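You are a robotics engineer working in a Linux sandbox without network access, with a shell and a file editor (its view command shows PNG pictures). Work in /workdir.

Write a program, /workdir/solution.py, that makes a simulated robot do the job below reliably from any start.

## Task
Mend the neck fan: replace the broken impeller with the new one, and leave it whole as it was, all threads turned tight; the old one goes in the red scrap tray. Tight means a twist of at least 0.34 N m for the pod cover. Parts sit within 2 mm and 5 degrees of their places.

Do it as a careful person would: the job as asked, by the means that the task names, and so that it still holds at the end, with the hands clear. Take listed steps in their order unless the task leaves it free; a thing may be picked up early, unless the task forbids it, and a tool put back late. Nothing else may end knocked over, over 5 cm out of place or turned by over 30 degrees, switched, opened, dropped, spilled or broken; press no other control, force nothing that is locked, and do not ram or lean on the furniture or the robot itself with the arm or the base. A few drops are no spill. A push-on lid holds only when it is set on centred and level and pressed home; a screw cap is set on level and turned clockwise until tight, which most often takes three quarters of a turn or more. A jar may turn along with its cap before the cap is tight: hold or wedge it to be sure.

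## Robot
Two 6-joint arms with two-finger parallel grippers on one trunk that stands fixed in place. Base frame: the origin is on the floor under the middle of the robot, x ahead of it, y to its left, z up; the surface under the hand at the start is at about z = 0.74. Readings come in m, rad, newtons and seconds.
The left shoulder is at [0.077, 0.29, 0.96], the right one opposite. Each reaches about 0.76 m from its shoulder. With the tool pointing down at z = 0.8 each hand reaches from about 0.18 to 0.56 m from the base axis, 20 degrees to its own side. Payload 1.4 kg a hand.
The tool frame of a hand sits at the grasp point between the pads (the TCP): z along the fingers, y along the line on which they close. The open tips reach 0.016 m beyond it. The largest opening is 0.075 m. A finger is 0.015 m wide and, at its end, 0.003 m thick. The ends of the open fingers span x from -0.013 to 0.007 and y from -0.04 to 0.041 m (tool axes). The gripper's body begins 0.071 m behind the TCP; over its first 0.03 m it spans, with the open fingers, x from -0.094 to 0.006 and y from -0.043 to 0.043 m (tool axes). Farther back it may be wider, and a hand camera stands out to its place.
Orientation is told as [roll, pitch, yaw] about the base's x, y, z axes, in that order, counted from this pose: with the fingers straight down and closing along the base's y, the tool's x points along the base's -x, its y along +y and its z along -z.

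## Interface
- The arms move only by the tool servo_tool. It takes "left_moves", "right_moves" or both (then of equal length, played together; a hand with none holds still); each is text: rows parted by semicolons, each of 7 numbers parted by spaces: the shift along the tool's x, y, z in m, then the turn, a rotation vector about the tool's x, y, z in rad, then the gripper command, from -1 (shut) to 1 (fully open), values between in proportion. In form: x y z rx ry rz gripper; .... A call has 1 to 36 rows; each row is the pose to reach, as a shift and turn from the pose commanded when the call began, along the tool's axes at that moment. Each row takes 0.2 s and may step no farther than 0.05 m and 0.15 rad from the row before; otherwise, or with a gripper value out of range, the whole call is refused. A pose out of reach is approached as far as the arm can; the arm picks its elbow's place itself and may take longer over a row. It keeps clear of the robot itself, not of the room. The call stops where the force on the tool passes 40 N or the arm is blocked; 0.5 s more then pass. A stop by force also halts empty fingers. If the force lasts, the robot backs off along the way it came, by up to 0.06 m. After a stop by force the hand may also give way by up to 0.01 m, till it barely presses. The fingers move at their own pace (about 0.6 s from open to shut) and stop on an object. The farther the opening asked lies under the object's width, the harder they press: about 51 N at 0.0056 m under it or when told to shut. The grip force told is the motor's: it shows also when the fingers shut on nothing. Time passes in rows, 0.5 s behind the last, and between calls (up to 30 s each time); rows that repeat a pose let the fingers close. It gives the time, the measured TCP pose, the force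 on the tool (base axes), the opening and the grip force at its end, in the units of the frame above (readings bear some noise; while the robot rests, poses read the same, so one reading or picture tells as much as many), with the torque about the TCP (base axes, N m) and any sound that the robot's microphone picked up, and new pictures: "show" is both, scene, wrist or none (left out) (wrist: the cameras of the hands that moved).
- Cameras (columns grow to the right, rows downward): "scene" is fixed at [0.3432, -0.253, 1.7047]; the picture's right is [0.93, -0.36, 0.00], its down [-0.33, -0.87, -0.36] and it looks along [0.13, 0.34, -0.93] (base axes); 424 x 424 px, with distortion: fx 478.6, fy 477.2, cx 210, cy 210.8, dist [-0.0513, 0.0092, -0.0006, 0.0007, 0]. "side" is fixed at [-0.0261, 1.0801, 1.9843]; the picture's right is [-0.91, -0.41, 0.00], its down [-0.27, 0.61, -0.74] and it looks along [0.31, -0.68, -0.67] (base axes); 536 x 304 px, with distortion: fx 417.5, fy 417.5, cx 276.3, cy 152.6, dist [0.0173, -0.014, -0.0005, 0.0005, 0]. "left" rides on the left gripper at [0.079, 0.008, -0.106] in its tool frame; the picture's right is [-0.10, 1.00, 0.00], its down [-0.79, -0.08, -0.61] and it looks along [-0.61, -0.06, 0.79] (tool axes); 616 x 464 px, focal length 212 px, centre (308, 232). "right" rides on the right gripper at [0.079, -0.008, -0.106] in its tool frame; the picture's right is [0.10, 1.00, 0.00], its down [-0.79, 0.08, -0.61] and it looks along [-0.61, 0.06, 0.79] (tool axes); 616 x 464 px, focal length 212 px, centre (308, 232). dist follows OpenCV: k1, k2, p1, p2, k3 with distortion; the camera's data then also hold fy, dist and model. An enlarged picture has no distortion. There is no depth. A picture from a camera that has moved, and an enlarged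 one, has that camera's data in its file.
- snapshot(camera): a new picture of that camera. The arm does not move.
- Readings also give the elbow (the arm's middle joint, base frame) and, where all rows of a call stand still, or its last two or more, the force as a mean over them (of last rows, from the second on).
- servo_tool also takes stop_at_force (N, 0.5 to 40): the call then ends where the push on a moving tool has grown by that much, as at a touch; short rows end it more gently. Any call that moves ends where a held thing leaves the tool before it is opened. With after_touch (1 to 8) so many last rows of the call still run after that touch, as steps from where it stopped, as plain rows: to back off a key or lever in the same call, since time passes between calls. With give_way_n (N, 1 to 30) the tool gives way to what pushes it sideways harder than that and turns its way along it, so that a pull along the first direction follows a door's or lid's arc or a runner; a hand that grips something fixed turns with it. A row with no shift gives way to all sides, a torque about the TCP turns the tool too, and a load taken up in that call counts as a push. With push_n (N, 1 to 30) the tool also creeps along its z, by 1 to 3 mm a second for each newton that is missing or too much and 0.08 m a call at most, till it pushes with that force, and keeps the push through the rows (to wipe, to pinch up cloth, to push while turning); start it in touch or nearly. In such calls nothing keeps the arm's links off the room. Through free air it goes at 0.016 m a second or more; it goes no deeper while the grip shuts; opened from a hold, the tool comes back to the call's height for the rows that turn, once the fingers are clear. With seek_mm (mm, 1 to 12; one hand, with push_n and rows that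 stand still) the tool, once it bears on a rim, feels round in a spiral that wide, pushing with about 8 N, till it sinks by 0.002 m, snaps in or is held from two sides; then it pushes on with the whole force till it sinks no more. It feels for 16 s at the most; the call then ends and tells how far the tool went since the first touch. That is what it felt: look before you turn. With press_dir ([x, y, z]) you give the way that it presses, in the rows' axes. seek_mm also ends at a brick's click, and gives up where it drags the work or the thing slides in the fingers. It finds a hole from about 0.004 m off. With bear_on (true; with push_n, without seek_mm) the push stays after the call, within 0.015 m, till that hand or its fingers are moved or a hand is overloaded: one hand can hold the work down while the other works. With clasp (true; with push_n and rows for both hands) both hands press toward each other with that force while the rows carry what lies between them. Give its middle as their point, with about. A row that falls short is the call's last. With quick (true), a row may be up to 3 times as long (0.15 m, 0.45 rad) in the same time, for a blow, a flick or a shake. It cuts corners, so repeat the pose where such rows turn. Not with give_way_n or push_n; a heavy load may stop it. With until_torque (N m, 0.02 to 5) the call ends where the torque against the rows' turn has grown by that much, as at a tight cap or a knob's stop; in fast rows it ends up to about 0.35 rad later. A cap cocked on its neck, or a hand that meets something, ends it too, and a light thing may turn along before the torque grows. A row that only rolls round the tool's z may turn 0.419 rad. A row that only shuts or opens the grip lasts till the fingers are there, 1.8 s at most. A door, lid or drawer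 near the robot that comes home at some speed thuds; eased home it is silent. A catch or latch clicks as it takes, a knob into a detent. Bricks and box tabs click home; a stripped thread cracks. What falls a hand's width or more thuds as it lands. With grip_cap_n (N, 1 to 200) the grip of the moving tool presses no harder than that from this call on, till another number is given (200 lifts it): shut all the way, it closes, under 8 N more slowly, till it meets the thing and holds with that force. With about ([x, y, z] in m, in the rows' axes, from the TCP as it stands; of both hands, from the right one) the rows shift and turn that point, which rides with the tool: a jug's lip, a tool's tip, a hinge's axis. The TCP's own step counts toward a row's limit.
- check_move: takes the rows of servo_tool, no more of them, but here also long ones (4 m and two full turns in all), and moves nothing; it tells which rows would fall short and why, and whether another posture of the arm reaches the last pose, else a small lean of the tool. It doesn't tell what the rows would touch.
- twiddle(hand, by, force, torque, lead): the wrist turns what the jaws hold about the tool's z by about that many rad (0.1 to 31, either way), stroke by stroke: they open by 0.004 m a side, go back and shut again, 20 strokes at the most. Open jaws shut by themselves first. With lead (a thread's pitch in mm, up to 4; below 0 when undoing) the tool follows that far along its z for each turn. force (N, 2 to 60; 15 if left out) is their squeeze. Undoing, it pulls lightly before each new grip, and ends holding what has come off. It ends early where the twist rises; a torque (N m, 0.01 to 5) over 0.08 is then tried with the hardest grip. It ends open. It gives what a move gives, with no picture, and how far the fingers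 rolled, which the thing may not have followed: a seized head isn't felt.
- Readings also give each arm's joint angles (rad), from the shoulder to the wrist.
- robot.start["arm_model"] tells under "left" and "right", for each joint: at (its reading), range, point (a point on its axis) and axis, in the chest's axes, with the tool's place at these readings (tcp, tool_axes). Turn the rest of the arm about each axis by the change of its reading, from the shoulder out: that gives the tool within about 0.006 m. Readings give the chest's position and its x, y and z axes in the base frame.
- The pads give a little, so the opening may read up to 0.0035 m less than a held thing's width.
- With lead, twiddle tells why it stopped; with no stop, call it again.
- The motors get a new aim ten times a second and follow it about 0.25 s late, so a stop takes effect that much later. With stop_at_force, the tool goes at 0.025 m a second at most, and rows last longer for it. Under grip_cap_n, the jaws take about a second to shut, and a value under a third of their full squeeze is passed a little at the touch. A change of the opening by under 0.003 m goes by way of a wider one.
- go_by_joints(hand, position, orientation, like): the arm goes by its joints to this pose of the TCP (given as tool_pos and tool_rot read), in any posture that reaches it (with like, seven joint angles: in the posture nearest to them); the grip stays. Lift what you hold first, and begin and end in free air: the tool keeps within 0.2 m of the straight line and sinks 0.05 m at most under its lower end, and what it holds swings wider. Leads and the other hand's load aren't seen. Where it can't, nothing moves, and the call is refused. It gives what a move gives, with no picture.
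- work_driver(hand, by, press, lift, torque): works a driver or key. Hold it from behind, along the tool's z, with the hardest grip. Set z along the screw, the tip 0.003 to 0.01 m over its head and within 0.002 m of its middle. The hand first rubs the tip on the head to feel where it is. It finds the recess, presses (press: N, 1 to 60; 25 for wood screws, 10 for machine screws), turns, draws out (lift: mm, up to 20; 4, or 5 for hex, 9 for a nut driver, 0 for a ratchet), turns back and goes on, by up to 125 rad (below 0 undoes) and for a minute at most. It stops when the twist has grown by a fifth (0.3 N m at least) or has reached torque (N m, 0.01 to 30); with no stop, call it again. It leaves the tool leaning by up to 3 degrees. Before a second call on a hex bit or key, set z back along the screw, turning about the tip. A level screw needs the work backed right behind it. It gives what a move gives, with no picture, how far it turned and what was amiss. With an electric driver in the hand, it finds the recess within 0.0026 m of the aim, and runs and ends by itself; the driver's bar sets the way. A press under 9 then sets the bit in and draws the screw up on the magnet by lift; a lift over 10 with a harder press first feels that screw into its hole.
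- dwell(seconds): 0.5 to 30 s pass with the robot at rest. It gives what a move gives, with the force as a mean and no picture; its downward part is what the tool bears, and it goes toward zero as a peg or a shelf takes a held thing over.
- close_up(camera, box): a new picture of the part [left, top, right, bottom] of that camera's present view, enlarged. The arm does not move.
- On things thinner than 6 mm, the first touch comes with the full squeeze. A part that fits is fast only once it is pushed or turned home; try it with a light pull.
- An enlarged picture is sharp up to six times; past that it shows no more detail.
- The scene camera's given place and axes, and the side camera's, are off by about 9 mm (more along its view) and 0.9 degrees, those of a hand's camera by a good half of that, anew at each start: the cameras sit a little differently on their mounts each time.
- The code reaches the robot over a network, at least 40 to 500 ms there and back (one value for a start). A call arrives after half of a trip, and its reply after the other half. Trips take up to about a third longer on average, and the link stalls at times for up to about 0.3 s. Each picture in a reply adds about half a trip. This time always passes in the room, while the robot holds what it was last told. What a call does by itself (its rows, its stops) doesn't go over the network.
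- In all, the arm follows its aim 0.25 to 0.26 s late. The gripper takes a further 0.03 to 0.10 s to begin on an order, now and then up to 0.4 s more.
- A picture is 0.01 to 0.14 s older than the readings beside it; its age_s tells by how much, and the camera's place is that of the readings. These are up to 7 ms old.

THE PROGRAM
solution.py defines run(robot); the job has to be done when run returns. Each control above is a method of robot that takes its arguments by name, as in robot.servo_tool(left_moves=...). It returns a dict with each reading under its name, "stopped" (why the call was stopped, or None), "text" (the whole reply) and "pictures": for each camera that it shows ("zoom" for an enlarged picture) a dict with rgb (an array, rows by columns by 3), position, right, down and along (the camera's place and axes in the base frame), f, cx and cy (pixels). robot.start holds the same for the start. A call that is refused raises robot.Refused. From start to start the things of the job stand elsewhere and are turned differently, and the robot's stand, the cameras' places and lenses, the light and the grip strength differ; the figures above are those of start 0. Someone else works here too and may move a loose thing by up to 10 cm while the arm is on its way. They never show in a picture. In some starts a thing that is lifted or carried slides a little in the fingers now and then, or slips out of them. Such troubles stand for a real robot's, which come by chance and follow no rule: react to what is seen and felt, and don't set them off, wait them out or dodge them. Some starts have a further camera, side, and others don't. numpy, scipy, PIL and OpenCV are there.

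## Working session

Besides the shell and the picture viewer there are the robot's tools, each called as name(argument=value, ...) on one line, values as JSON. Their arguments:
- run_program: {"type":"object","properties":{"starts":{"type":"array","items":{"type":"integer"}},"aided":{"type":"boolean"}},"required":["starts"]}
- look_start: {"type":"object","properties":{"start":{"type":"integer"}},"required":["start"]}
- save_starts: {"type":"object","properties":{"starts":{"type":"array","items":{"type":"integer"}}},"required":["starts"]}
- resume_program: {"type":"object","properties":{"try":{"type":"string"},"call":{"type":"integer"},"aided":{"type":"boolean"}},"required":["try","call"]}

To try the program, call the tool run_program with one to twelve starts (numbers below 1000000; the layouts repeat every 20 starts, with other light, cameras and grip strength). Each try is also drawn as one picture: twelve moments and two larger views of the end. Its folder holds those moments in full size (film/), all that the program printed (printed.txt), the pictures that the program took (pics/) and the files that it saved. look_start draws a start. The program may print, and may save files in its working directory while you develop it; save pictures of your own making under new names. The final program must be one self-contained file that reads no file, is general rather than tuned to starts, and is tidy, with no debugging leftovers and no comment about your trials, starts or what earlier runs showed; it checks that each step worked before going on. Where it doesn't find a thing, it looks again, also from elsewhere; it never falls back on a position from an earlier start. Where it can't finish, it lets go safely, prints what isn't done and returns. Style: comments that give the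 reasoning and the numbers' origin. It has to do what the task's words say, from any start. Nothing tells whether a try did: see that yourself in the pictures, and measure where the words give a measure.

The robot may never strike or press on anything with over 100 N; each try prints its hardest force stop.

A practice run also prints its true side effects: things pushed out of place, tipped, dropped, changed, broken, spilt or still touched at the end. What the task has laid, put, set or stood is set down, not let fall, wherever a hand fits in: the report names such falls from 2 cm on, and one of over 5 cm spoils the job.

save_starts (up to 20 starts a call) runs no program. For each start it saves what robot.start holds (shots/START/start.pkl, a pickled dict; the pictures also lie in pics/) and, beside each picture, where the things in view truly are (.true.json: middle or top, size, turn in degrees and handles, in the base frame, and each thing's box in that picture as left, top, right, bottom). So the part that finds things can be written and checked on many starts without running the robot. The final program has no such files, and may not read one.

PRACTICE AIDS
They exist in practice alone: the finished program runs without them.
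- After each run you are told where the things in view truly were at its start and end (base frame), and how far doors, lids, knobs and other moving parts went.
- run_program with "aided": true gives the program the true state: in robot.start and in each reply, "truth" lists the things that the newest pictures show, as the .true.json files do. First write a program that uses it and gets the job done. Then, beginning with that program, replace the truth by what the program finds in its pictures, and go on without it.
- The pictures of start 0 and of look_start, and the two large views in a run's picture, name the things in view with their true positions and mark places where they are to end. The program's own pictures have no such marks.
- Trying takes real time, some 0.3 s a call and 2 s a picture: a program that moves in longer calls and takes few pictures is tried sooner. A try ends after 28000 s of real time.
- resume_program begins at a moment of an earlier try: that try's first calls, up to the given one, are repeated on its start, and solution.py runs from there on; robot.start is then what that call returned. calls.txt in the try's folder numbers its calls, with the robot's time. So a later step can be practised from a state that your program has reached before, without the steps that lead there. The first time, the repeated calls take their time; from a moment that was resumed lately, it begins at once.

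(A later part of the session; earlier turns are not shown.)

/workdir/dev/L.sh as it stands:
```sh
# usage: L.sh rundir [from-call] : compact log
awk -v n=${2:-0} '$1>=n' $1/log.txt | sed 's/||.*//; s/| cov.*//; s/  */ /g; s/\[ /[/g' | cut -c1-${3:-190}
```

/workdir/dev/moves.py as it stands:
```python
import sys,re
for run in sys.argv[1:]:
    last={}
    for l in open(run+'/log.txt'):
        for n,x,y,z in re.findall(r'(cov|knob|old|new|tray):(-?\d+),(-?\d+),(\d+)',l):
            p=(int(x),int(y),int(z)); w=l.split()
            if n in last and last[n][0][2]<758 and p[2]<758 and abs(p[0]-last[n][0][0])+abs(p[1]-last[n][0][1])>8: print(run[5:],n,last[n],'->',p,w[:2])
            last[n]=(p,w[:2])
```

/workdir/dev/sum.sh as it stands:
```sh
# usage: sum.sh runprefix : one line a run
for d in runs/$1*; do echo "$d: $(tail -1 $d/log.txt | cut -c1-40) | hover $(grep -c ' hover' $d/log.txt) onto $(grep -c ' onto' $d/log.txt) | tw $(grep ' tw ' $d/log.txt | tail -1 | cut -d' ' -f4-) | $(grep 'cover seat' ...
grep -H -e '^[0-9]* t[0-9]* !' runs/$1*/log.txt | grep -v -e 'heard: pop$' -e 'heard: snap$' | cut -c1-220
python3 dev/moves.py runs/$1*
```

run_program(starts=[103,104,105,106,109,111,113,114,115,116,117,118], aided=true)

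```text
start 103: the program ran to its end; ended at 406 s after 219 calls; force stops 0; side effects: none; picture: runs/028_start103/film.png
truly, at the start (base frame, m): new impeller middle [0.367, 0.03, 0.752], turned -85.0 degrees; pod cover middle [0.455, 0.123, 0.78], turned -90.0 degrees; broken impeller middle [0.455, 0.123, 0.768], turned -90.0 degrees; red scrap tray top [0.543, 0.0, 0.744], turned 16.0 degrees; pink fan box middle [0.385, -0.226, 0.778], turned -91.0 degrees; purple fan box middle [0.385, -0.312, 0.778], turned -90.0 degrees; neck fan body middle [0.522, 0.185, 0.769], turned -90.0 degrees; red scrap tray middle [0.543, 0.0, 0.755], turned 16.0 degrees; white lead box middle [0.398, -0.391, 0.76], turned -89.0 degrees; shipping label middle [0.568, -0.34, 0.815], turned -90.0 degrees; scent pad middle [0.503, 0.505, 0.745], turned -90.0 degrees; label feeder middle [0.594, -0.34, 0.777], turned -90.0 degrees; yellow key middle [0.363, 0.575, 0.745], turned -90.0 degrees; blue cell middle [0.453, 0.573, 0.754], turned -90.0 degrees; scent cap middle [0.568, 0.505, 0.745], turned -90.0 degrees
truly, at the end (base frame, m): new impeller middle [0.454, 0.123, 0.768], turned -72.0 degrees; retaining knob middle [0.454, 0.123, 0.778], turned -85.0 degrees; pod cover middle [0.454, 0.123, 0.78], turned 56.0 degrees; broken impeller middle [0.542, -0.001, 0.756], turned -96.0 degrees; red scrap tray top [0.543, 0.0, 0.744], turned 16.0 degrees; purple fan box middle [0.385, -0.312, 0.778], turned -90.0 degrees; white lead box middle [0.398, -0.391, 0.76], turned -89.0 degrees; pink fan box middle [0.385, -0.226, 0.778], turned -91.0 degrees; fan carton left bottom flap middle [0.351, -0.55, 0.749], turned to 0.0 degrees (shut 90.0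, open 0.0); fan carton front bottom flap middle [0.347, -0.57, 0.742], turned to 0.0 degrees (shut 90.0, open 0.0); yellow key middle [0.363, 0.575, 0.745], turned -90.0 degrees; shipping label middle [0.568, -0.34, 0.815], turned -90.0 degrees; fan carton left wall middle [0.448, -0.55, 0.749], turned to 2.0 degrees (shut 90.0, open 0.0); fan carton middle [0.448, -0.57, 0.742], turned -90.0 degrees; blue cell middle [0.453, 0.573, 0.754], turned -90.0 degrees; scent pad middle [0.503, 0.505, 0.745], turned -90.0 degrees
truly, parts that move: fan carton left bottom flap turns from 90 (shut) to 0 (open) degrees: 0 at the start, 0 to 0 on the way, 0 at the end; fan carton front bottom flap turns from 90 (shut) to 0 (open) degrees: 0 at the start, 0 to 0 on the way, 0 at the end; fan carton left wall turns from 90 (shut) to 0 (open) degrees: 2 at the start, 2 to 2 on the way, 2 at the end; fan carton left top flap turns from 90 (shut) to 0 (open) degrees: 0 at the start, 0 to 0 on the way, 0 at the end

start 104: the program ran to its end; ended at 421 s after 235 calls; force stops 0; side effects: none; picture: runs/028_start104/film.png
truly, at the start (base frame, m): new impeller middle [0.328, -0.103, 0.752], turned -34.0 degrees; pod cover middle [0.455, 0.023, 0.78], turned -90.0 degrees; broken impeller middle [0.455, 0.023, 0.768], turned -90.0 degrees; red scrap tray top [0.512, -0.112, 0.744], turned 105.0 degrees; pink fan box middle [0.385, -0.326, 0.778], turned -91.0 degrees; red scrap tray middle [0.512, -0.112, 0.755], turned 105.0 degrees; neck fan body middle [0.522, 0.085, 0.769], turned -90.0 degrees; purple fan box middle [0.385, -0.412, 0.778], turned -90.0 degrees; scent pad middle [0.503, 0.405, 0.745], turned -90.0 degrees; yellow key middle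 [0.363, 0.475, 0.745], turned -90.0 degrees; white lead box middle [0.398, -0.491, 0.76], turned -89.0 degrees; blue cell middle [0.453, 0.473, 0.754], turned -90.0 degrees; shipping label middle [0.568, -0.44, 0.815], turned -90.0 degrees; scent cap middle [0.568, 0.405, 0.745], turned -90.0 degrees
truly, at the end (base frame, m): new impeller middle [0.454, 0.023, 0.768], turned -18.0 degrees; retaining knob middle [0.454, 0.023, 0.778], turned -79.0 degrees; pod cover middle [0.454, 0.023, 0.78], turned 38.0 degrees; broken impeller middle [0.513, -0.113, 0.756], turned -105.0 degrees; red scrap tray top [0.512, -0.112, 0.744], turned 105.0 degrees; pink fan box middle [0.385, -0.326, 0.778], turned -91.0 degrees; purple fan box middle [0.385, -0.412, 0.778], turned -90.0 degrees; white lead box middle [0.398, -0.491, 0.76], turned -89.0 degrees; blue cell middle [0.453, 0.473, 0.754], turned -90.0 degrees; scent pad middle [0.503, 0.405, 0.745], turned -90.0 degrees; shipping label middle [0.568, -0.44, 0.815], turned -90.0 degrees; fan carton left bottom flap middle [0.35, -0.65, 0.749], turned to 0.0 degrees (shut 90.0, open 0.0); scent cap middle [0.568, 0.405, 0.745], turned -90.0 degrees; fan carton front bottom flap middle [0.347, -0.67, 0.742], turned to 0.0 degrees (shut 90.0, open 0.0); small rotor middle [0.568, 0.49, 0.751], turned -90.0 degrees; label feeder middle [0.594, -0.44, 0.777], turned -90.0 degrees
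truly, parts that move: fan carton left bottom flap turns from 90 (shut) to 0 (open) degrees: 0 at the start, 0 to 0 on the way, 0 at the end; fan carton front bottom flap turns from 90 (shut) to 0 (open) degrees: 0 at the start, 0 to 0 on the way, 0 at the end; fan carton left wall turns from 90 (shut) to 0 (open) degrees: 2 at the start, 2 to 2 on the way, 2 at the end

start 105: the program ran to its end; ended at 349 s after 208 calls; force stops 0; side effects: none; picture: runs/028_start105/film.png
truly, at the start (base frame, m): new impeller middle [0.319, -0.065, 0.752], turned -59.0 degrees; pod cover middle [0.455, -0.027, 0.78], turned -90.0 degrees; broken impeller middle [0.455, -0.027, 0.768], turned -90.0 degrees; red scrap tray top [0.538, -0.173, 0.744], turned 30.0 degrees; pink fan box middle [0.385, -0.376, 0.778], turned -91.0 degrees; neck fan body middle [0.522, 0.035, 0.769], turned -90.0 degrees; red scrap tray middle [0.538, -0.173, 0.755], turned 30.0 degrees; purple fan box middle [0.385, -0.462, 0.778], turned -90.0 degrees; scent pad middle [0.503, 0.355, 0.745], turned -90.0 degrees; yellow key middle [0.363, 0.425, 0.745], turned -90.0 degrees; blue cell middle [0.453, 0.423, 0.754], turned -90.0 degrees; scent cap middle [0.568, 0.355, 0.745], turned -90.0 degrees; white lead box middle [0.398, -0.541, 0.76], turned -89.0 degrees
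truly, at the end (base frame, m): new impeller middle [0.454, -0.027, 0.768], turned -70.0 degrees; retaining knob middle [0.454, -0.027, 0.778], turned -92.0 degrees; pod cover middle [0.454, -0.027, 0.78], turned 55.0 degrees; broken impeller middle [0.537, -0.174, 0.756], turned -109.0 degrees; red scrap tray top [0.538, -0.173, 0.744], turned 30.0 degrees; pink fan box middle [0.385, -0.376, 0.778], turned -91.0 degrees; purple fan box middle [0.385, -0.462, 0.778], turned -90.0 degrees; yellow key middle [0.363, 0.425, 0.745], turned -90.0 degrees; blue cell middle [0.453, 0.423, 0.754], turned -90.0 degrees; white lead box middle [0.398, -0.541, 0.76], turned -89.0 degrees; strap eye middle [0.356, 0.535, 0.749], turned -90.0 degrees; scent pad middle [0.503, 0.355, 0.745], turned -90.0 degrees; shipping label middle [0.568, -0.49, 0.815], turned -90.0 degrees; scent cap middle [0.568, 0.355, 0.745], turned -90.0 degrees; small rotor middle [0.568, 0.44, 0.751], turned -90.0 degrees; red scrap tray middle [0.538, -0.173, 0.755], turned 30.0 degrees
truly, parts that move: fan carton left bottom flap turns from 90 (shut) to 0 (open) degrees: 0 at the start, 0 to 0 on the way, 0 at the end; fan carton front bottom flap turns from 90 (shut) to 0 (open) degrees: 0 at the start, 0 to 0 on the way, 0 at the end

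start 106: the program ran to its end; ended at 361 s after 237 calls; force stops 0; side effects: none; picture: runs/028_start106/film.png
truly, at the start (base frame, m): new impeller middle [0.386, 0.012, 0.752], turned 174.0 degrees; pod cover middle [0.455, 0.073, 0.78], turned -90.0 degrees; broken impeller middle [0.455, 0.073, 0.768], turned -90.0 degrees; red scrap tray top [0.583, -0.076, 0.744], turned -70.0 degrees; pink fan box middle [0.385, -0.276, 0.778], turned -91.0 degrees; neck fan body middle [0.522, 0.135, 0.769], turned -90.0 degrees; purple fan box middle [0.385, -0.362, 0.778], turned -90.0 degrees; red scrap tray middle [0.583, -0.076, 0.755], turned -70.0 degrees; scent pad middle [0.503, 0.455, 0.745], turned -90.0 degrees; white lead box middle [0.398, -0.441, 0.76], turned -89.0 degrees; yellow key middle [0.363, 0.525, 0.745], turned -90.0 degrees; shipping label middle [0.568, -0.39, 0.815], turned -90.0 degrees; scent cap middle [0.568, 0.455, 0.745], turned -90.0 degrees; blue cell middle [0.453, 0.523, 0.754], turned -90.0 degrees; label feeder middle [0.594, -0.39, 0.777], turned -90.0 degrees
truly, at the end (base frame, m): new impeller middle [0.454, 0.073, 0.768], turned 179.0 degrees; retaining knob middle [0.454, 0.073, 0.778], turned -89.0 degrees; pod cover middle [0.454, 0.073, 0.78], turned 55.0 degrees; broken impeller middle [0.584, -0.077, 0.756], turned -112.0 degrees; red scrap tray top [0.583, -0.076, 0.744], turned -70.0 degrees; purple fan box middle [0.385, -0.362, 0.778], turned -90.0 degrees; pink fan box middle [0.385, -0.276, 0.778], turned -91.0 degrees; white lead box middle [0.398, -0.441, 0.76], turned -89.0 degrees; yellow key middle [0.363, 0.525, 0.745], turned -90.0 degrees; blue cell middle [0.453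, 0.523, 0.754], turned -90.0 degrees; scent pad middle [0.503, 0.455, 0.745], turned -90.0 degrees; shipping label middle [0.568, -0.39, 0.815], turned -90.0 degrees; fan carton left bottom flap middle [0.35, -0.6, 0.749], turned to 0.0 degrees (shut 90.0, open 0.0); strap eye middle [0.356, 0.635, 0.749], turned -90.0 degrees; fan carton front bottom flap middle [0.347, -0.62, 0.742], turned to 0.0 degrees (shut 90.0, open 0.0); key board middle [0.453, 0.612, 0.758], turned -90.0 degrees
truly, parts that move: fan carton left bottom flap turns from 90 (shut) to 0 (open) degrees: 0 at the start, 0 to 0 on the way, 0 at the end; fan carton front bottom flap turns from 90 (shut) to 0 (open) degrees: 0 at the start, 0 to 0 on the way, 0 at the end; fan carton left wall turns from 90 (shut) to 0 (open) degrees: 2 at the start, 2 to 2 on the way, 2 at the end

start 109: the program ran to its end; ended at 433 s after 228 calls; force stops 0; side effects: none; picture: runs/028_start109/film.png
truly, at the start (base frame, m): new impeller middle [0.331, 0.001, 0.752], turned 114.0 degrees; pod cover middle [0.455, 0.023, 0.78], turned -90.0 degrees; broken impeller middle [0.455, 0.023, 0.768], turned -90.0 degrees; red scrap tray top [0.477, -0.114, 0.744], turned 90.0 degrees; red scrap tray middle [0.477, -0.114, 0.755], turned 90.0 degrees; pink fan box middle [0.385, -0.326, 0.778], turned -91.0 degrees; neck fan body middle [0.522, 0.085, 0.769], turned -90.0 degrees; purple fan box middle [0.385, -0.412, 0.778], turned -90.0 degrees; scent pad middle [0.503, 0.405, 0.745], turned -90.0 degrees; yellow key middle [0.363, 0.475, 0.745], turned -90.0 degrees; white lead box middle [0.398, -0.491, 0.76], turned -89.0 degrees; shipping label middle [0.568, -0.44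, 0.815], turned -90.0 degrees; blue cell middle [0.453, 0.473, 0.754], turned -90.0 degrees
truly, at the end (base frame, m): new impeller middle [0.454, 0.023, 0.768], turned 124.0 degrees; retaining knob middle [0.454, 0.023, 0.778], turned -80.0 degrees; pod cover middle [0.454, 0.023, 0.78], turned 41.0 degrees; broken impeller middle [0.476, -0.118, 0.756], turned -105.0 degrees; red scrap tray top [0.477, -0.114, 0.744], turned 90.0 degrees; pink fan box middle [0.385, -0.326, 0.778], turned -91.0 degrees; purple fan box middle [0.385, -0.412, 0.778], turned -90.0 degrees; yellow key middle [0.363, 0.475, 0.745], turned -90.0 degrees; white lead box middle [0.398, -0.491, 0.76], turned -89.0 degrees; blue cell middle [0.453, 0.473, 0.754], turned -90.0 degrees; strap eye middle [0.356, 0.585, 0.749], turned -90.0 degrees; scent pad middle [0.503, 0.405, 0.745], turned -90.0 degrees; key board middle [0.453, 0.562, 0.758], turned -90.0 degrees; shipping label middle [0.568, -0.44, 0.815], turned -90.0 degrees; scent cap middle [0.568, 0.405, 0.745], turned -90.0 degrees; fan carton left bottom flap middle [0.35, -0.65, 0.749], turned to 0.0 degrees (shut 90.0, open 0.0)
truly, parts that move: fan carton left bottom flap turns from 90 (shut) to 0 (open) degrees: 0 at the start, 0 to 0 on the way, 0 at the end; fan carton front bottom flap turns from 90 (shut) to 0 (open) degrees: 0 at the start, 0 to 0 on the way, 0 at the end; fan carton left wall turns from 90 (shut) to 0 (open) degrees: 2 at the start, 2 to 2 on the way, 2 at the end

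start 111: the program ran to its end; ended at 429 s after 267 calls; force stops 0; side effects: none; picture: runs/028_start111/film.png
truly, at the start (base frame, m): new impeller middle [0.377, -0.065, 0.752], turned 140.0 degrees; pod cover middle [0.455, 0.073, 0.78], turned -90.0 degrees; broken impeller middle [0.455, 0.073, 0.768], turned -90.0 degrees; red scrap tray top [0.557, -0.091, 0.744], turned -123.0 degrees; pink fan box middle [0.385, -0.276, 0.778], turned -91.0 degrees; neck fan body middle [0.522, 0.135, 0.769], turned -90.0 degrees; purple fan box middle [0.385, -0.362, 0.778], turned -90.0 degrees; red scrap tray middle [0.557, -0.091, 0.755], turned -123.0 degrees
truly, at the end (base frame, m): new impeller middle [0.454, 0.073, 0.768], turned 156.0 degrees; retaining knob middle [0.454, 0.073, 0.778], turned -87.0 degrees; pod cover middle [0.454, 0.073, 0.78], turned 55.0 degrees; broken impeller middle [0.556, -0.092, 0.756], turned -112.0 degrees; red scrap tray top [0.557, -0.091, 0.744], turned -123.0 degrees; purple fan box middle [0.385, -0.362, 0.778], turned -90.0 degrees; pink fan box middle [0.385, -0.276, 0.778], turned -91.0 degrees; white lead box middle [0.398, -0.441, 0.76], turned -89.0 degrees; fan carton left bottom flap middle [0.35, -0.6, 0.749], turned to 0.0 degrees (shut 90.0, open 0.0); shipping label middle [0.568, -0.39, 0.815], turned -90.0 degrees; scent pad middle [0.503, 0.455, 0.745], turned -90.0 degrees; fan carton front bottom flap middle [0.347, -0.62, 0.742], turned to 0.0 degrees (shut 90.0, open 0.0); fan carton left wall middle [0.448, -0.6, 0.749], turned to 2.0 degrees (shut 90.0, open 0.0); label feeder middle [0.594, -0.39, 0.777], turned -90.0 degrees; scent cap middle [0.568, 0.455, 0.745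], turned -90.0 degrees; fan carton middle [0.448, -0.62, 0.742], turned -90.0 degrees
truly, parts that move: fan carton left bottom flap turns from 90 (shut) to 0 (open) degrees: 0 at the start, 0 to 0 on the way, 0 at the end; fan carton front bottom flap turns from 90 (shut) to 0 (open) degrees: 0 at the start, 0 to 0 on the way, 0 at the end; fan carton left wall turns from 90 (shut) to 0 (open) degrees: 2 at the start, 2 to 2 on the way, 2 at the end; fan carton left top flap turns from 90 (shut) to 0 (open) degrees: 0 at the start, 0 to 0 on the way, 0 at the end; fan carton front top flap turns from 90 (shut) to 0 (open) degrees: 0 at the start, 0 to 0 on the way, 0 at the end

start 113: the program ran to its end; ended at 196 s after 135 calls; force stops 2, the hardest at 45 N; side effects: pk lilac was pushed out of place; pk leads was pushed out of place; pk pink was pushed out of place; picture: runs/028_start113/film.png
truly, at the start (base frame, m): new impeller middle [0.314, 0.105, 0.752], turned -8.0 degrees; pod cover middle [0.455, 0.123, 0.78], turned -90.0 degrees; broken impeller middle [0.455, 0.123, 0.768], turned -90.0 degrees; red scrap tray top [0.533, -0.038, 0.744], turned -121.0 degrees; pink fan box middle [0.385, -0.226, 0.778], turned -91.0 degrees; neck fan body middle [0.522, 0.185, 0.769], turned -90.0 degrees; purple fan box middle [0.385, -0.312, 0.778], turned -90.0 degrees; red scrap tray middle [0.533, -0.038, 0.755], turned -121.0 degrees; scent pad middle [0.503, 0.505, 0.745], turned -90.0 degrees; white lead box middle [0.398, -0.391, 0.76], turned -89.0 degrees; yellow key middle [0.363, 0.575, 0.745], turned -90.0 degrees; blue cell middle [0.453, 0.573, 0.754], turned -90.0 degrees; shipping label middle [0.568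, -0.34, 0.815], turned -90.0 degrees
truly, at the end (base frame, m): new impeller middle [0.314, 0.105, 0.752], turned -8.0 degrees; retaining knob middle [0.454, 0.123, 0.778], turned -92.0 degrees; pod cover middle [0.454, 0.123, 0.78], turned -92.0 degrees; broken impeller middle [0.454, 0.123, 0.768], turned -92.0 degrees; red scrap tray top [0.533, -0.038, 0.744], turned -121.0 degrees; pink fan box middle [0.304, -0.376, 0.778], turned -75.0 degrees; purple fan box middle [0.348, -0.425, 0.778], turned -74.0 degrees; white lead box middle [0.387, -0.473, 0.76], turned -76.0 degrees; fan carton left bottom flap middle [0.348, -0.605, 0.749], turned to 0.3 degrees (shut 90.0, open 0.0); fan carton front bottom flap middle [0.347, -0.626, 0.742], turned to -0.0 degrees (shut 90.0, open 0.0); fan carton left wall middle [0.444, -0.591, 0.749], turned to 2.0 degrees (shut 90.0, open 0.0); shipping label middle [0.568, -0.34, 0.815], turned -90.0 degrees; fan carton left top flap middle [0.54, -0.576, 0.749], turned to 0.0 degrees (shut 90.0, open 0.0); label feeder middle [0.594, -0.34, 0.777], turned -90.0 degrees; fan carton front top flap middle [0.547, -0.595, 0.742], turned to 0.0 degrees (shut 90.0, open 0.0); scent pad middle [0.503, 0.505, 0.745], turned -90.0 degrees
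truly, parts that move: fan carton left bottom flap turns from 90 (shut) to 0 (open) degrees: 0 at the start, 0 to 0.3 on the way, 0.3 at the end; fan carton front bottom flap turns from 90 (shut) to 0 (open) degrees: 0 at the start, 0 to 0 on the way, -0 at the end; fan carton left wall turns from 90 (shut) to 0 (open) degrees: 2 at the start, 2 to 2 on the way, 2 at the end; fan carton left top flap turns from 90 (shut) to 0 (open) degrees: 0 at the start, 0 to 0 on the way, 0 at the end; fan carton front top flap turns from 90 (shut) to 0 (open) degrees: 0 at the start, 0 to 0 on the way, 0 at the end
Mishap: the right hand is held up on its way
Mishap: the right hand is held up on its way
Mishap: the right hand is held up on its way
Mishap: the right hand is held up on its way
Not done: find the fan, the tray and the new impeller
Not done: unscrew the pod's cover
Not done: pull the knob off
Not done: put the broken impeller in the tray
Not done: put the new impeller on the shaft
Not done: press the knob home
Not done: screw the cover tight
Not done: see that the broken impeller is still in the tray

start 114: the program ran to its end; ended at 348 s after 214 calls; force stops 0; side effects: none; picture: runs/028_start114/film.png
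truly, at the start (base frame, m): new impeller middle [0.321, -0.043, 0.752], turned 81.0 degrees; pod cover middle [0.405, -0.027, 0.78], turned -90.0 degrees; broken impeller middle [0.405, -0.027, 0.768], turned -90.0 degrees; red scrap tray top [0.43, -0.203, 0.744], turned -106.0 degrees; neck fan body middle [0.472, 0.035, 0.769], turned -90.0 degrees; red scrap tray middle [0.43, -0.203, 0.755], turned -106.0 degrees; pink fan box middle [0.335, -0.376, 0.778], turned -91.0 degrees; scent pad middle [0.453, 0.355, 0.745], turned -90.0 degrees; purple fan box middle [0.335, -0.462, 0.778], turned -90.0 degrees; yellow key middle [0.313, 0.425, 0.745], turned -90.0 degrees; blue cell middle [0.403, 0.423, 0.754], turned -90.0 degrees; scent cap middle [0.518, 0.355, 0.745], turned -90.0 degrees
truly, at the end (base frame, m): new impeller middle [0.404, -0.027, 0.768], turned 75.0 degrees; retaining knob middle [0.404, -0.027, 0.778], turned -91.0 degrees; pod cover middle [0.404, -0.027, 0.78], turned 58.0 degrees; broken impeller middle [0.429, -0.208, 0.756], turned -114.0 degrees; red scrap tray top [0.43, -0.203, 0.744], turned -106.0 degrees; pink fan box middle [0.335, -0.376, 0.778], turned -91.0 degrees; purple fan box middle [0.335, -0.462, 0.778], turned -90.0 degrees; yellow key middle [0.313, 0.425, 0.745], turned -90.0 degrees; blue cell middle [0.403, 0.423, 0.754], turned -90.0 degrees; white lead box middle [0.348, -0.541, 0.76], turned -89.0 degrees; scent pad middle [0.453, 0.355, 0.745], turned -90.0 degrees; red scrap tray middle [0.43, -0.203, 0.755], turned -106.0 degrees; shipping label middle [0.518, -0.49, 0.815], turned -90.0 degrees; scent cap middle [0.518, 0.355, 0.745], turned -90.0 degrees; small rotor middle [0.518, 0.44, 0.751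], turned -90.0 degrees; label feeder middle [0.544, -0.49, 0.777], turned -90.0 degrees
truly, parts that move: fan carton left bottom flap turns from 90 (shut) to 0 (open) degrees: 0 at the start, 0 to 0 on the way, 0 at the end; fan carton left wall turns from 90 (shut) to 0 (open) degrees: 2 at the start, 2 to 2 on the way, 2 at the end; fan carton front bottom flap turns from 90 (shut) to 0 (open) degrees: 0 at the start, 0 to 0 on the way, 0 at the end

start 115: the program ran to its end; ended at 319 s after 207 calls; force stops 0; side effects: none; picture: runs/028_start115/film.png
truly, at the start (base frame, m): new impeller middle [0.351, 0.019, 0.752], turned -83.0 degrees; pod cover middle [0.405, 0.123, 0.78], turned -90.0 degrees; broken impeller middle [0.405, 0.123, 0.768], turned -90.0 degrees; red scrap tray top [0.412, -0.115, 0.744], turned 9.0 degrees; pink fan box middle [0.335, -0.226, 0.778], turned -91.0 degrees; red scrap tray middle [0.412, -0.115, 0.755], turned 9.0 degrees; neck fan body middle [0.472, 0.185, 0.769], turned -90.0 degrees; purple fan box middle [0.335, -0.312, 0.778], turned -90.0 degrees; white lead box middle [0.348, -0.391, 0.76], turned -89.0 degrees; shipping label middle [0.518, -0.34, 0.815], turned -90.0 degrees
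truly, at the end (base frame, m): new impeller middle [0.404, 0.123, 0.768], turned -70.0 degrees; retaining knob middle [0.404, 0.123, 0.778], turned -88.0 degrees; pod cover middle [0.404, 0.123, 0.78], turned 53.0 degrees; broken impeller middle [0.406, -0.117, 0.756], turned -112.0 degrees; red scrap tray top [0.412, -0.115, 0.744], turned 9.0 degrees; purple fan box middle [0.335, -0.312, 0.778], turned -90.0 degrees; white lead box middle [0.348, -0.391, 0.76], turned -89.0 degrees; pink fan box middle [0.335, -0.226, 0.778], turned -91.0 degrees; shipping label middle [0.518, -0.34, 0.815], turned -90.0 degrees; fan carton left bottom flap middle [0.301, -0.55, 0.749], turned to 0.0 degrees (shut 90.0, open 0.0); fan carton front bottom flap middle [0.297, -0.57, 0.742], turned to 0.0 degrees (shut 90.0, open 0.0); scent pad middle [0.453, 0.505, 0.745], turned -90.0 degrees; fan carton left wall middle [0.398, -0.55, 0.749], turned to 2.0 degrees (shut 90.0, open 0.0); label feeder middle [0.544, -0.34, 0.777], turned -90.0 degrees; fan carton middle [0.398, -0.57, 0.742], turned -90.0 degrees; red scrap tray middle [0.412, -0.115, 0.755], turned 9.0 degrees
truly, parts that move: fan carton left bottom flap turns from 90 (shut) to 0 (open) degrees: 0 at the start, 0 to 0 on the way, 0 at the end; fan carton front bottom flap turns from 90 (shut) to 0 (open) degrees: 0 at the start, 0 to 0 on the way, 0 at the end; fan carton left wall turns from 90 (shut) to 0 (open) degrees: 2 at the start, 2 to 2 on the way, 2 at the end; fan carton left top flap turns from 90 (shut) to 0 (open) degrees: 0 at the start, 0 to 0 on the way, 0 at the end

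start 116: the program ran to its end; ended at 358 s after 238 calls; force stops 0; side effects: none; picture: runs/028_start116/film.png
truly, at the start (base frame, m): new impeller middle [0.453, -0.071, 0.752], turned -159.0 degrees; pod cover middle [0.505, 0.073, 0.78], turned -90.0 degrees; broken impeller middle [0.505, 0.073, 0.768], turned -90.0 degrees; red scrap tray top [0.613, -0.123, 0.744], turned -106.0 degrees; pink fan box middle [0.435, -0.276, 0.778], turned -91.0 degrees; purple fan box middle [0.435, -0.362, 0.778], turned -90.0 degrees; red scrap tray middle [0.613, -0.123, 0.755], turned -106.0 degrees; neck fan body middle [0.572, 0.135, 0.769], turned -90.0 degrees; white lead box middle [0.448, -0.441, 0.76], turned -89.0 degrees; shipping label middle [0.618, -0.39, 0.815], turned -90.0 degrees
truly, at the end (base frame, m): new impeller middle [0.504, 0.073, 0.768], turned -147.0 degrees; retaining knob middle [0.504, 0.073, 0.778], turned -81.0 degrees; pod cover middle [0.504, 0.073, 0.78], turned 55.0 degrees; broken impeller middle [0.613, -0.124, 0.756], turned -112.0 degrees; red scrap tray top [0.613, -0.123, 0.744], turned -106.0 degrees; purple fan box middle [0.435, -0.362, 0.778], turned -90.0 degrees; pink fan box middle [0.435, -0.276, 0.778], turned -91.0 degrees; white lead box middle [0.448, -0.441, 0.76], turned -89.0 degrees; fan carton left bottom flap middle [0.4, -0.6, 0.749], turned to 0.0 degrees (shut 90.0, open 0.0); fan carton front bottom flap middle [0.397, -0.62, 0.742], turned to 0.0 degrees (shut 90.0, open 0.0); shipping label middle [0.618, -0.39, 0.815], turned -90.0 degrees; fan carton left wall middle [0.498, -0.6, 0.749], turned to 2.0 degrees (shut 90.0, open 0.0); label feeder middle [0.644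, -0.39, 0.777], turned -90.0 degrees; scent cap middle [0.618, 0.455, 0.745], turned -90.0 degrees; neck fan body middle [0.572, 0.133, 0.769], turned -92.0 degrees; fan carton left top flap middle [0.595, -0.6, 0.749], turned to 0.0 degrees (shut 90.0, open 0.0)
truly, parts that move: fan carton left bottom flap turns from 90 (shut) to 0 (open) degrees: 0 at the start, 0 to 0 on the way, 0 at the end; fan carton front bottom flap turns from 90 (shut) to 0 (open) degrees: 0 at the start, 0 to 0 on the way, 0 at the end; fan carton left wall turns from 90 (shut) to 0 (open) degrees: 2 at the start, 2 to 2 on the way, 2 at the end; fan carton left top flap turns from 90 (shut) to 0 (open) degrees: 0 at the start, 0 to 0 on the way, 0 at the end

start 117: the program ran to its end; ended at 356 s after 229 calls; force stops 0; side effects: none; picture: runs/028_start117/film.png
truly, at the start (base frame, m): new impeller middle [0.55, -0.021, 0.752], turned 177.0 degrees; pod cover middle [0.505, 0.073, 0.78], turned -90.0 degrees; broken impeller middle [0.505, 0.073, 0.768], turned -90.0 degrees; red scrap tray top [0.382, -0.031, 0.744], turned -96.0 degrees; red scrap tray middle [0.382, -0.031, 0.755], turned -96.0 degrees; pink fan box middle [0.435, -0.276, 0.778], turned -91.0 degrees; neck fan body middle [0.572, 0.135, 0.769], turned -90.0 degrees; purple fan box middle [0.435, -0.362, 0.778], turned -90.0 degrees
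truly, at the end (base frame, m): new impeller middle [0.504, 0.073, 0.768], turned 179.0 degrees; retaining knob middle [0.504, 0.073, 0.778], turned -87.0 degrees; pod cover middle [0.504, 0.073, 0.78], turned 71.0 degrees; broken impeller middle [0.377, -0.029, 0.756], turned -107.0 degrees; red scrap tray top [0.383, -0.031, 0.744], turned -96.0 degrees; purple fan box middle [0.435, -0.362, 0.778], turned -90.0 degrees; pink fan box middle [0.435, -0.276, 0.778], turned -91.0 degrees; white lead box middle [0.448, -0.441, 0.76], turned -89.0 degrees; yellow key middle [0.413, 0.525, 0.745], turned -90.0 degrees; white key middle [0.413, 0.58, 0.745], turned -90.0 degrees; fan carton left bottom flap middle [0.401, -0.6, 0.749], turned to 0.0 degrees (shut 90.0, open 0.0); blue cell middle [0.503, 0.523, 0.754], turned -90.0 degrees; fan carton front bottom flap middle [0.397, -0.62, 0.742], turned to 0.0 degrees (shut 90.0, open 0.0); scent pad middle [0.553, 0.455, 0.745], turned -90.0 degrees; shipping label middle [0.618, -0.39, 0.815], turned -90.0 degrees; fan carton left wall middle [0.498, -0.6, 0.749], turned to 2.0 degrees (shut 90.0, open 0.0)
truly, parts that move: fan carton left bottom flap turns from 90 (shut) to 0 (open) degrees: 0 at the start, 0 to 0 on the way, 0 at the end; fan carton front bottom flap turns from 90 (shut) to 0 (open) degrees: 0 at the start, 0 to 0 on the way, 0 at the end; fan carton left wall turns from 90 (shut) to 0 (open) degrees: 2 at the start, 2 to 2 on the way, 2 at the end

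start 118: the program ran to its end; ended at 337 s after 210 calls; force stops 0; side effects: none; picture: runs/028_start118/film.png
truly, at the start (base frame, m): new impeller middle [0.369, -0.175, 0.752], turned 71.0 degrees; pod cover middle [0.455, -0.077, 0.78], turned -90.0 degrees; broken impeller middle [0.455, -0.077, 0.768], turned -90.0 degrees; red scrap tray top [0.52, -0.283, 0.744], turned 159.0 degrees; pink fan box middle [0.385, -0.426, 0.778], turned -91.0 degrees; red scrap tray middle [0.52, -0.283, 0.755], turned 159.0 degrees; neck fan body middle [0.522, -0.015, 0.769], turned -90.0 degrees; purple fan box middle [0.385, -0.512, 0.778], turned -90.0 degrees; yellow key middle [0.363, 0.375, 0.745], turned -90.0 degrees; scent pad middle [0.503, 0.305, 0.745], turned -90.0 degrees; shipping label middle [0.568, -0.54, 0.815], turned -90.0 degrees; white lead box middle [0.398, -0.591, 0.76], turned -89.0 degrees; blue cell middle [0.453, 0.373, 0.754], turned -90.0 degrees
truly, at the end (base frame, m): new impeller middle [0.454, -0.077, 0.769], turned 76.0 degrees; retaining knob middle [0.454, -0.077, 0.778], turned -93.0 degrees; pod cover middle [0.454, -0.077, 0.78], turned 56.0 degrees; broken impeller middle [0.524, -0.283, 0.756], turned -118.0 degrees; red scrap tray top [0.52, -0.283, 0.744], turned 159.0 degrees; pink fan box middle [0.385, -0.426, 0.778], turned -91.0 degrees; purple fan box middle [0.385, -0.512, 0.778], turned -90.0 degrees; scent pad middle [0.503, 0.305, 0.745], turned -90.0 degrees; white lead box middle [0.398, -0.591, 0.76], turned -89.0 degrees; red scrap tray middle [0.52, -0.283, 0.755], turned 159.0 degrees; small rotor middle [0.568, 0.39, 0.751], turned -90.0 degrees; scent cap middle [0.568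, 0.305, 0.745], turned -90.0 degrees; shipping label middle [0.568, -0.54, 0.815], turned -90.0 degrees; label feeder middle [0.594, -0.54, 0.777], turned -90.0 degrees; fan carton left bottom flap middle [0.35, -0.75, 0.749], turned to 0.0 degrees (shut 90.0, open 0.0)
truly, parts that move: fan carton left bottom flap turns from 90 (shut) to 0 (open) degrees: 0 at the start, 0 to 0 on the way, 0 at the end
```

```bash
cd /workdir; sh dev/sum.sh 028; sh dev/L.sh runs/028_start113 | head -50
```

```text
runs/028_start103: 218 t401 CHECKPOINT c7 | hover 23 onto 2 | tw 101 0.75 | [-4.06 -0.27  0.65] | 
runs/028_start104: 234 t417 CHECKPOINT c7 | hover 25 onto 2 | tw 101 0.85 | [-2.42 -1.87  0.87] | 
runs/028_start105: 207 t344 CHECKPOINT c7 | hover 20 onto 2 | tw 101 0.8 | [-1.75 -2.75  0.41] | 
runs/028_start106: 236 t356 CHECKPOINT c7 | hover 27 onto 2 | tw 100 0.81 | [-3.28 -1.71  0.69] | 
runs/028_start109: 227 t428 CHECKPOINT c7 | hover 25 onto 2 | tw 104 0.95 | [-2.25 -2.62  1.05] | 
runs/028_start111: 266 t424 CHECKPOINT c7 | hover 27 onto 2 | tw 101 1.0 | [-3.65  0.08  0.59] | 
runs/028_start113: 135 t195 ! stops so far: 4, the hardest  | hover 0 onto 0 | tw  |  | Mishap: the right hand is held up on its way;Mishap: the right hand is held up on its way;Mishap: the right hand is held up on its way;Mishap: the right hand is held up on its way;Not done: find the fan, the tray and the new impeller;Not done: unscrew the pod's cover;Not done: pull the knob off;Not 
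runs/028_start114: 213 t344 CHECKPOINT c7 | hover 23 onto 2 | tw 98 0.73 | [ 0.01 -1.3   0.68] | 
runs/028_start115: 206 t315 CHECKPOINT c7 | hover 19 onto 2 | tw 101 0.94 | [-4.   -1.6   0.89] | 
runs/028_start116: 237 t353 CHECKPOINT c7 | hover 33 onto 2 | tw 101 0.97 | [-4.74 -1.26  1.23] | 
runs/028_start117: 228 t352 CHECKPOINT c7 | hover 27 onto 2 | tw 101 1.11 | [-3.82 -0.39  1.17] | 
runs/028_start118: 209 t333 CHECKPOINT c7 | hover 22 onto 2 | tw 101 1.07 | [-2.28 -2.21  1.34] | 
runs/028_start113/log.txt:27 t41 ! stops so far: 1 stopped in row 1 (right hand): the arm was blocked (hand on something outside); the commanded pose is now the measured one
runs/028_start113/log.txt:28 t42 ! stops so far: 1
runs/028_start113/log.txt:29 t46 ! stops so far: 1
runs/028_start113/log.txt:30 t48 ! stops so far: 1
runs/028_start113/log.txt:31 t48 ! stops so far: 1
runs/028_start113/log.txt:33 t53 ! stops so far: 1
runs/028_start113/log.txt:37 t56 ! stops so far: 1
runs/028_start113/log.txt:39 t58 ! stops so far: 1
runs/028_start113/log.txt:41 t61 ! stops so far: 1
runs/028_start113/log.txt:43 t64 ! stops so far: 1
runs/028_start113/log.txt:45 t66 ! stops so far: 1
runs/028_start113/log.txt:47 t68 ! stops so far: 1
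runs/028_start113/log.txt:49 t72 ! stops so far: 1
runs/028_start113/log.txt:50 t77 ! stops so far: 1
runs/028_start113/log.txt:54 t80 ! stops so far: 1
runs/028_start113/log.txt:56 t83 ! stops so far: 1
runs/028_start113/log.txt:57 t84 ! stops so far: 1
runs/028_start113/log.txt:58 t85 ! stops so far: 1
runs/028_start113/log.txt:59 t86 ! stops so far: 1
runs/028_start113/log.txt:60 t87 ! stops so far: 1
runs/028_start113/log.txt:62 t92 ! stops so far: 2, the hardest at 40 N stopped in row 20 (right hand): the force on the tool passed its limit at 40 N (the readings are from after the stop); the commanded pose is
runs/028_start113/log.txt:63 t93 ! stops so far: 2, the hardest at 40 N
runs/028_start113/log.txt:64 t96 ! stops so far: 2, the hardest at 40 N
runs/028_start113/log.txt:65 t96 ! stops so far: 2, the hardest at 40 N
runs/028_start113/log.txt:66 t98 ! stops so far: 2, the hardest at 40 N
runs/028_start113/log.txt:68 t102 ! stops so far: 2, the hardest at 40 N
runs/028_start113/log.txt:72 t105 ! stops so far: 2, the hardest at 40 N
runs/028_start113/log.txt:74 t108 ! stops so far: 2, the hardest at 40 N
runs/028_start113/log.txt:76 t110 ! stops so far: 2, the hardest at 40 N
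runs/028_start113/log.txt:78 t113 ! stops so far: 2, the hardest at 40 N
runs/028_start113/log.txt:80 t115 ! stops so far: 2, the hardest at 40 N
runs/028_start113/log.txt:82 t117 ! stops so far: 2, the hardest at 40 N
runs/028_start113/log.txt:84 t121 ! stops so far: 2, the hardest at 40 N
runs/028_start113/log.txt:85 t126 ! stops so far: 2, the hardest at 40 N
runs/028_start113/log.txt:89 t129 ! stops so far: 2, the hardest at 40 N
runs/028_start113/log.txt:91 t132 ! stops so far: 2, the hardest at 40 N
runs/028_start113/log.txt:92 t133 ! stops so far: 2, the hardest at 40 N
runs/028_start113/log.txt:93 t134 ! stops so far: 2, the hardest at 40 N
runs/028_start113/log.txt:94 t136 ! stops so far: 2, the hardest at 40 N
runs/028_start113/log.txt:95 t137 ! stops so far: 3, the hardest at 40 N stopped in row 2 (right hand): the arm was blocked (hand on something outside); the commanded pose is now the measured one
runs/028_start113/log.txt:97 t142 ! stops so far: 3, the hardest at 40 N
runs/028_start113/log.txt:98 t144 ! stops so far: 3, the hardest at 40 N
runs/028_start113/log.txt:99 t145 ! stops so far: 3, the hardest at 40 N
runs/028_start113/log.txt:100 t146 ! stops so far: 3, the hardest at 40 N
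runs/028_start113/log.txt:102 t150 ! stops so far: 3, the hardest at 40 N
runs/028_start113/log.txt:106 t153 ! stops so far: 3, the hardest at 40 N
runs/028_start113/log.txt:108 t156 ! stops so far: 3, the hardest at 40 N
runs/028_start113/log.txt:110 t158 ! stops so far: 3, the hardest at 40 N
runs/028_start113/log.txt:112 t161 ! stops so far: 3, the hardest at 40 N
runs/028_start113/log.txt:114 t163 ! stops so far: 3, the hardest at 40 N
runs/028_start113/log.txt:116 t166 ! stops so far: 3, the hardest at 40 N
runs/028_start113/log.txt:118 t169 ! stops so far: 3, the hardest at 40 N
runs/028_start113/log.txt:119 t175 ! stops so far: 3, the hardest at 40 N
runs/028_start113/log.txt:123 t178 ! stops so far: 3, the hardest at 40 N
runs/028_start113/log.txt:125 t181 ! stops so far: 3, the hardest at 40 N
runs/028_start113/log.txt:126 t182 ! stops so far: 3, the hardest at 40 N
runs/028_start113/log.txt:127 t183 ! stops so far: 3, the hardest at 40 N
runs/028_start113/log.txt:128 t184 ! stops so far: 3, the hardest at 40 N
runs/028_start113/log.txt:129 t185 ! stops so far: 3, the hardest at 40 N
runs/028_start113/log.txt:131 t190 ! stops so far: 4, the hardest at 45 N stopped in row 21 (right hand): the force on the tool passed its limit at 45 N (the readings are from after the stop); the commanded pose is
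runs/028_start113/log.txt:132 t191 ! stops so far: 4, the hardest at 45 N
runs/028_start113/log.txt:133 t193 ! stops so far: 4, the hardest at 45 N
runs/028_start113/log.txt:134 t194 ! stops so far: 4, the hardest at 45 N
runs/028_start113/log.txt:135 t195 ! stops so far: 4, the hardest at 45 N
028_start104 new ((328, -103, 752), ['124', 't230']) -> (282, -21, 752) ['127', 't240']
3 t6 board 0.8217 [0.46 0.19] 0.0
6 t11 mount left [66] [-0.02 0.1 -0.22] [0.97 3.51 -6.98]
7 t11 sight left [50, 25, 13, 19, 21] [-3.7 -0.99 -1.83] [-6.34 9.32 -0.43]
9 t14 sight left [50, 31, 6, 13, 26] [0.18 0.14 -0.23] [2.13 1.95 -0.51]
11 t17 sight left [50, 21, 4, 18, 23] [0.1 0.01 0.16] [0.13 -0.78 0.1 ]
13 t19 sight left [50, 30, 2, 11, 30] [0.04 -0.02 -0.08] [-0.24 0.45 0.23]
17 t28 mount right [66] [-0.15 0.01 -0.37] [3.73 2.62 6.23]
18 t28 sight right [49, 6, 7, 41, 10] [0.09 11.65 2.06] [-39.74 -16.03 -86.21]
20 t33 sight right [0, 1, 0, 0, 0] [0.83 0.1 -0.24] [13.44 -6.07 4.64]
26 t40 TROUBLE the right hand is held up on its way cov:454,124,780 y-90 t0 knob:454,124,778 y-90 t0 old:454,124,768 y-90 t0 new:314,105,752 y-8 t0 body:521,185,769 y-90 t0 tray:533,-38,755 
27 t41 ! stops so far: 1 stopped in row 1 (right hand): the arm was blocked (hand on something outside); the commanded pose is now the measured one
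28 t42 ! stops so far: 1
29 t46 ! stops so far: 1
30 t48 ! stops so far: 1
31 t48 ! stops so far: 1
32 t48 board 0.8167 [0.46 0.19] 0.0
33 t53 ! stops so far: 1
35 t53 mount left [68] [0. -0.03 0.04] [0.1 0.04 -0.04]
36 t53 sight left [50, 32, 9, 33, 25] [-0.02 -0.03 -0.05] [-0.19 -0.63 -0.4 ]
37 t56 ! stops so far: 1
38 t56 sight left [50, 31, 5, 10, 24] [0.1 0.12 0.1 ] [0.8 -0.26 -0.25]
39 t58 ! stops so far: 1
40 t58 sight left [50, 20, 4, 17, 24] [0.05 -0.03 0.17] [0.16 -1.08 -0.07]
41 t61 ! stops so far: 1
42 t61 sight left [50, 30, 2, 11, 29] [-0.02 -0.05 -0. ] [-0.34 0.65 0.18]
43 t64 ! stops so far: 1
44 t64 sight left [49, 26, 15, 35, 24] [-0.15 -0.06 0.06] [-0.11 -0.15 -0.46]
45 t66 ! stops so far: 1
46 t66 sight left [50, 35, 4, 28, 30] [-0.1 0.03 -0.12] [0.09 0.51 -0.05]
47 t68 ! stops so far: 1
48 t68 sight left [50, 24, 5, 30, 24] [-0.01 0.05 0.12] [0.54 0.58 0. ]
49 t72 ! stops so far: 1
50 t77 ! stops so far: 1
52 t77 mount right [60] [-0.11 0.17 -0.02] [-0.48 -0.29 0.02]
53 t77 sight right [0, 3, 0, 10, 0] [0.39 -0.1 0.34] [1.15 0.51 2.14]
54 t80 ! stops so far: 1
55 t80 sight right [0, 0, 0, 0, 0] [0. 0. 0.] [0. 0. 0.]
56 t83 ! stops so far: 1
57 t84 ! stops so far: 1
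58 t85 ! stops so far: 1
59 t86 ! stops so far: 1
60 t87 ! stops so far: 1
61 t87 TROUBLE the right hand is held up on its way cov:452,123,781 y-92 t3 knob:453,123,779 y-92 t3 old:453,123,769 y-92 t3 new:314,105,752 y-8 t0 body:521,183,773 y-92 t3 tray:533,-38,755 
62 t92 ! stops so far: 2, the hardest at 40 N stopped in row 20 (right hand): the force on the tool passed its limit at 40 N (the readings are from after the stop); the commanded pose is
63 t93 ! stops so far: 2, the hardest at 40 N
64 t96 ! stops so far: 2, the hardest at 40 N
65 t96 ! stops so far: 2, the hardest at 40 N
66 t98 ! stops so far: 2, the hardest at 40 N
67 t98 board 0.8239 [0.46 0.19] 0.0
68 t102 ! stops so far: 2, the hardest at 40 N
```

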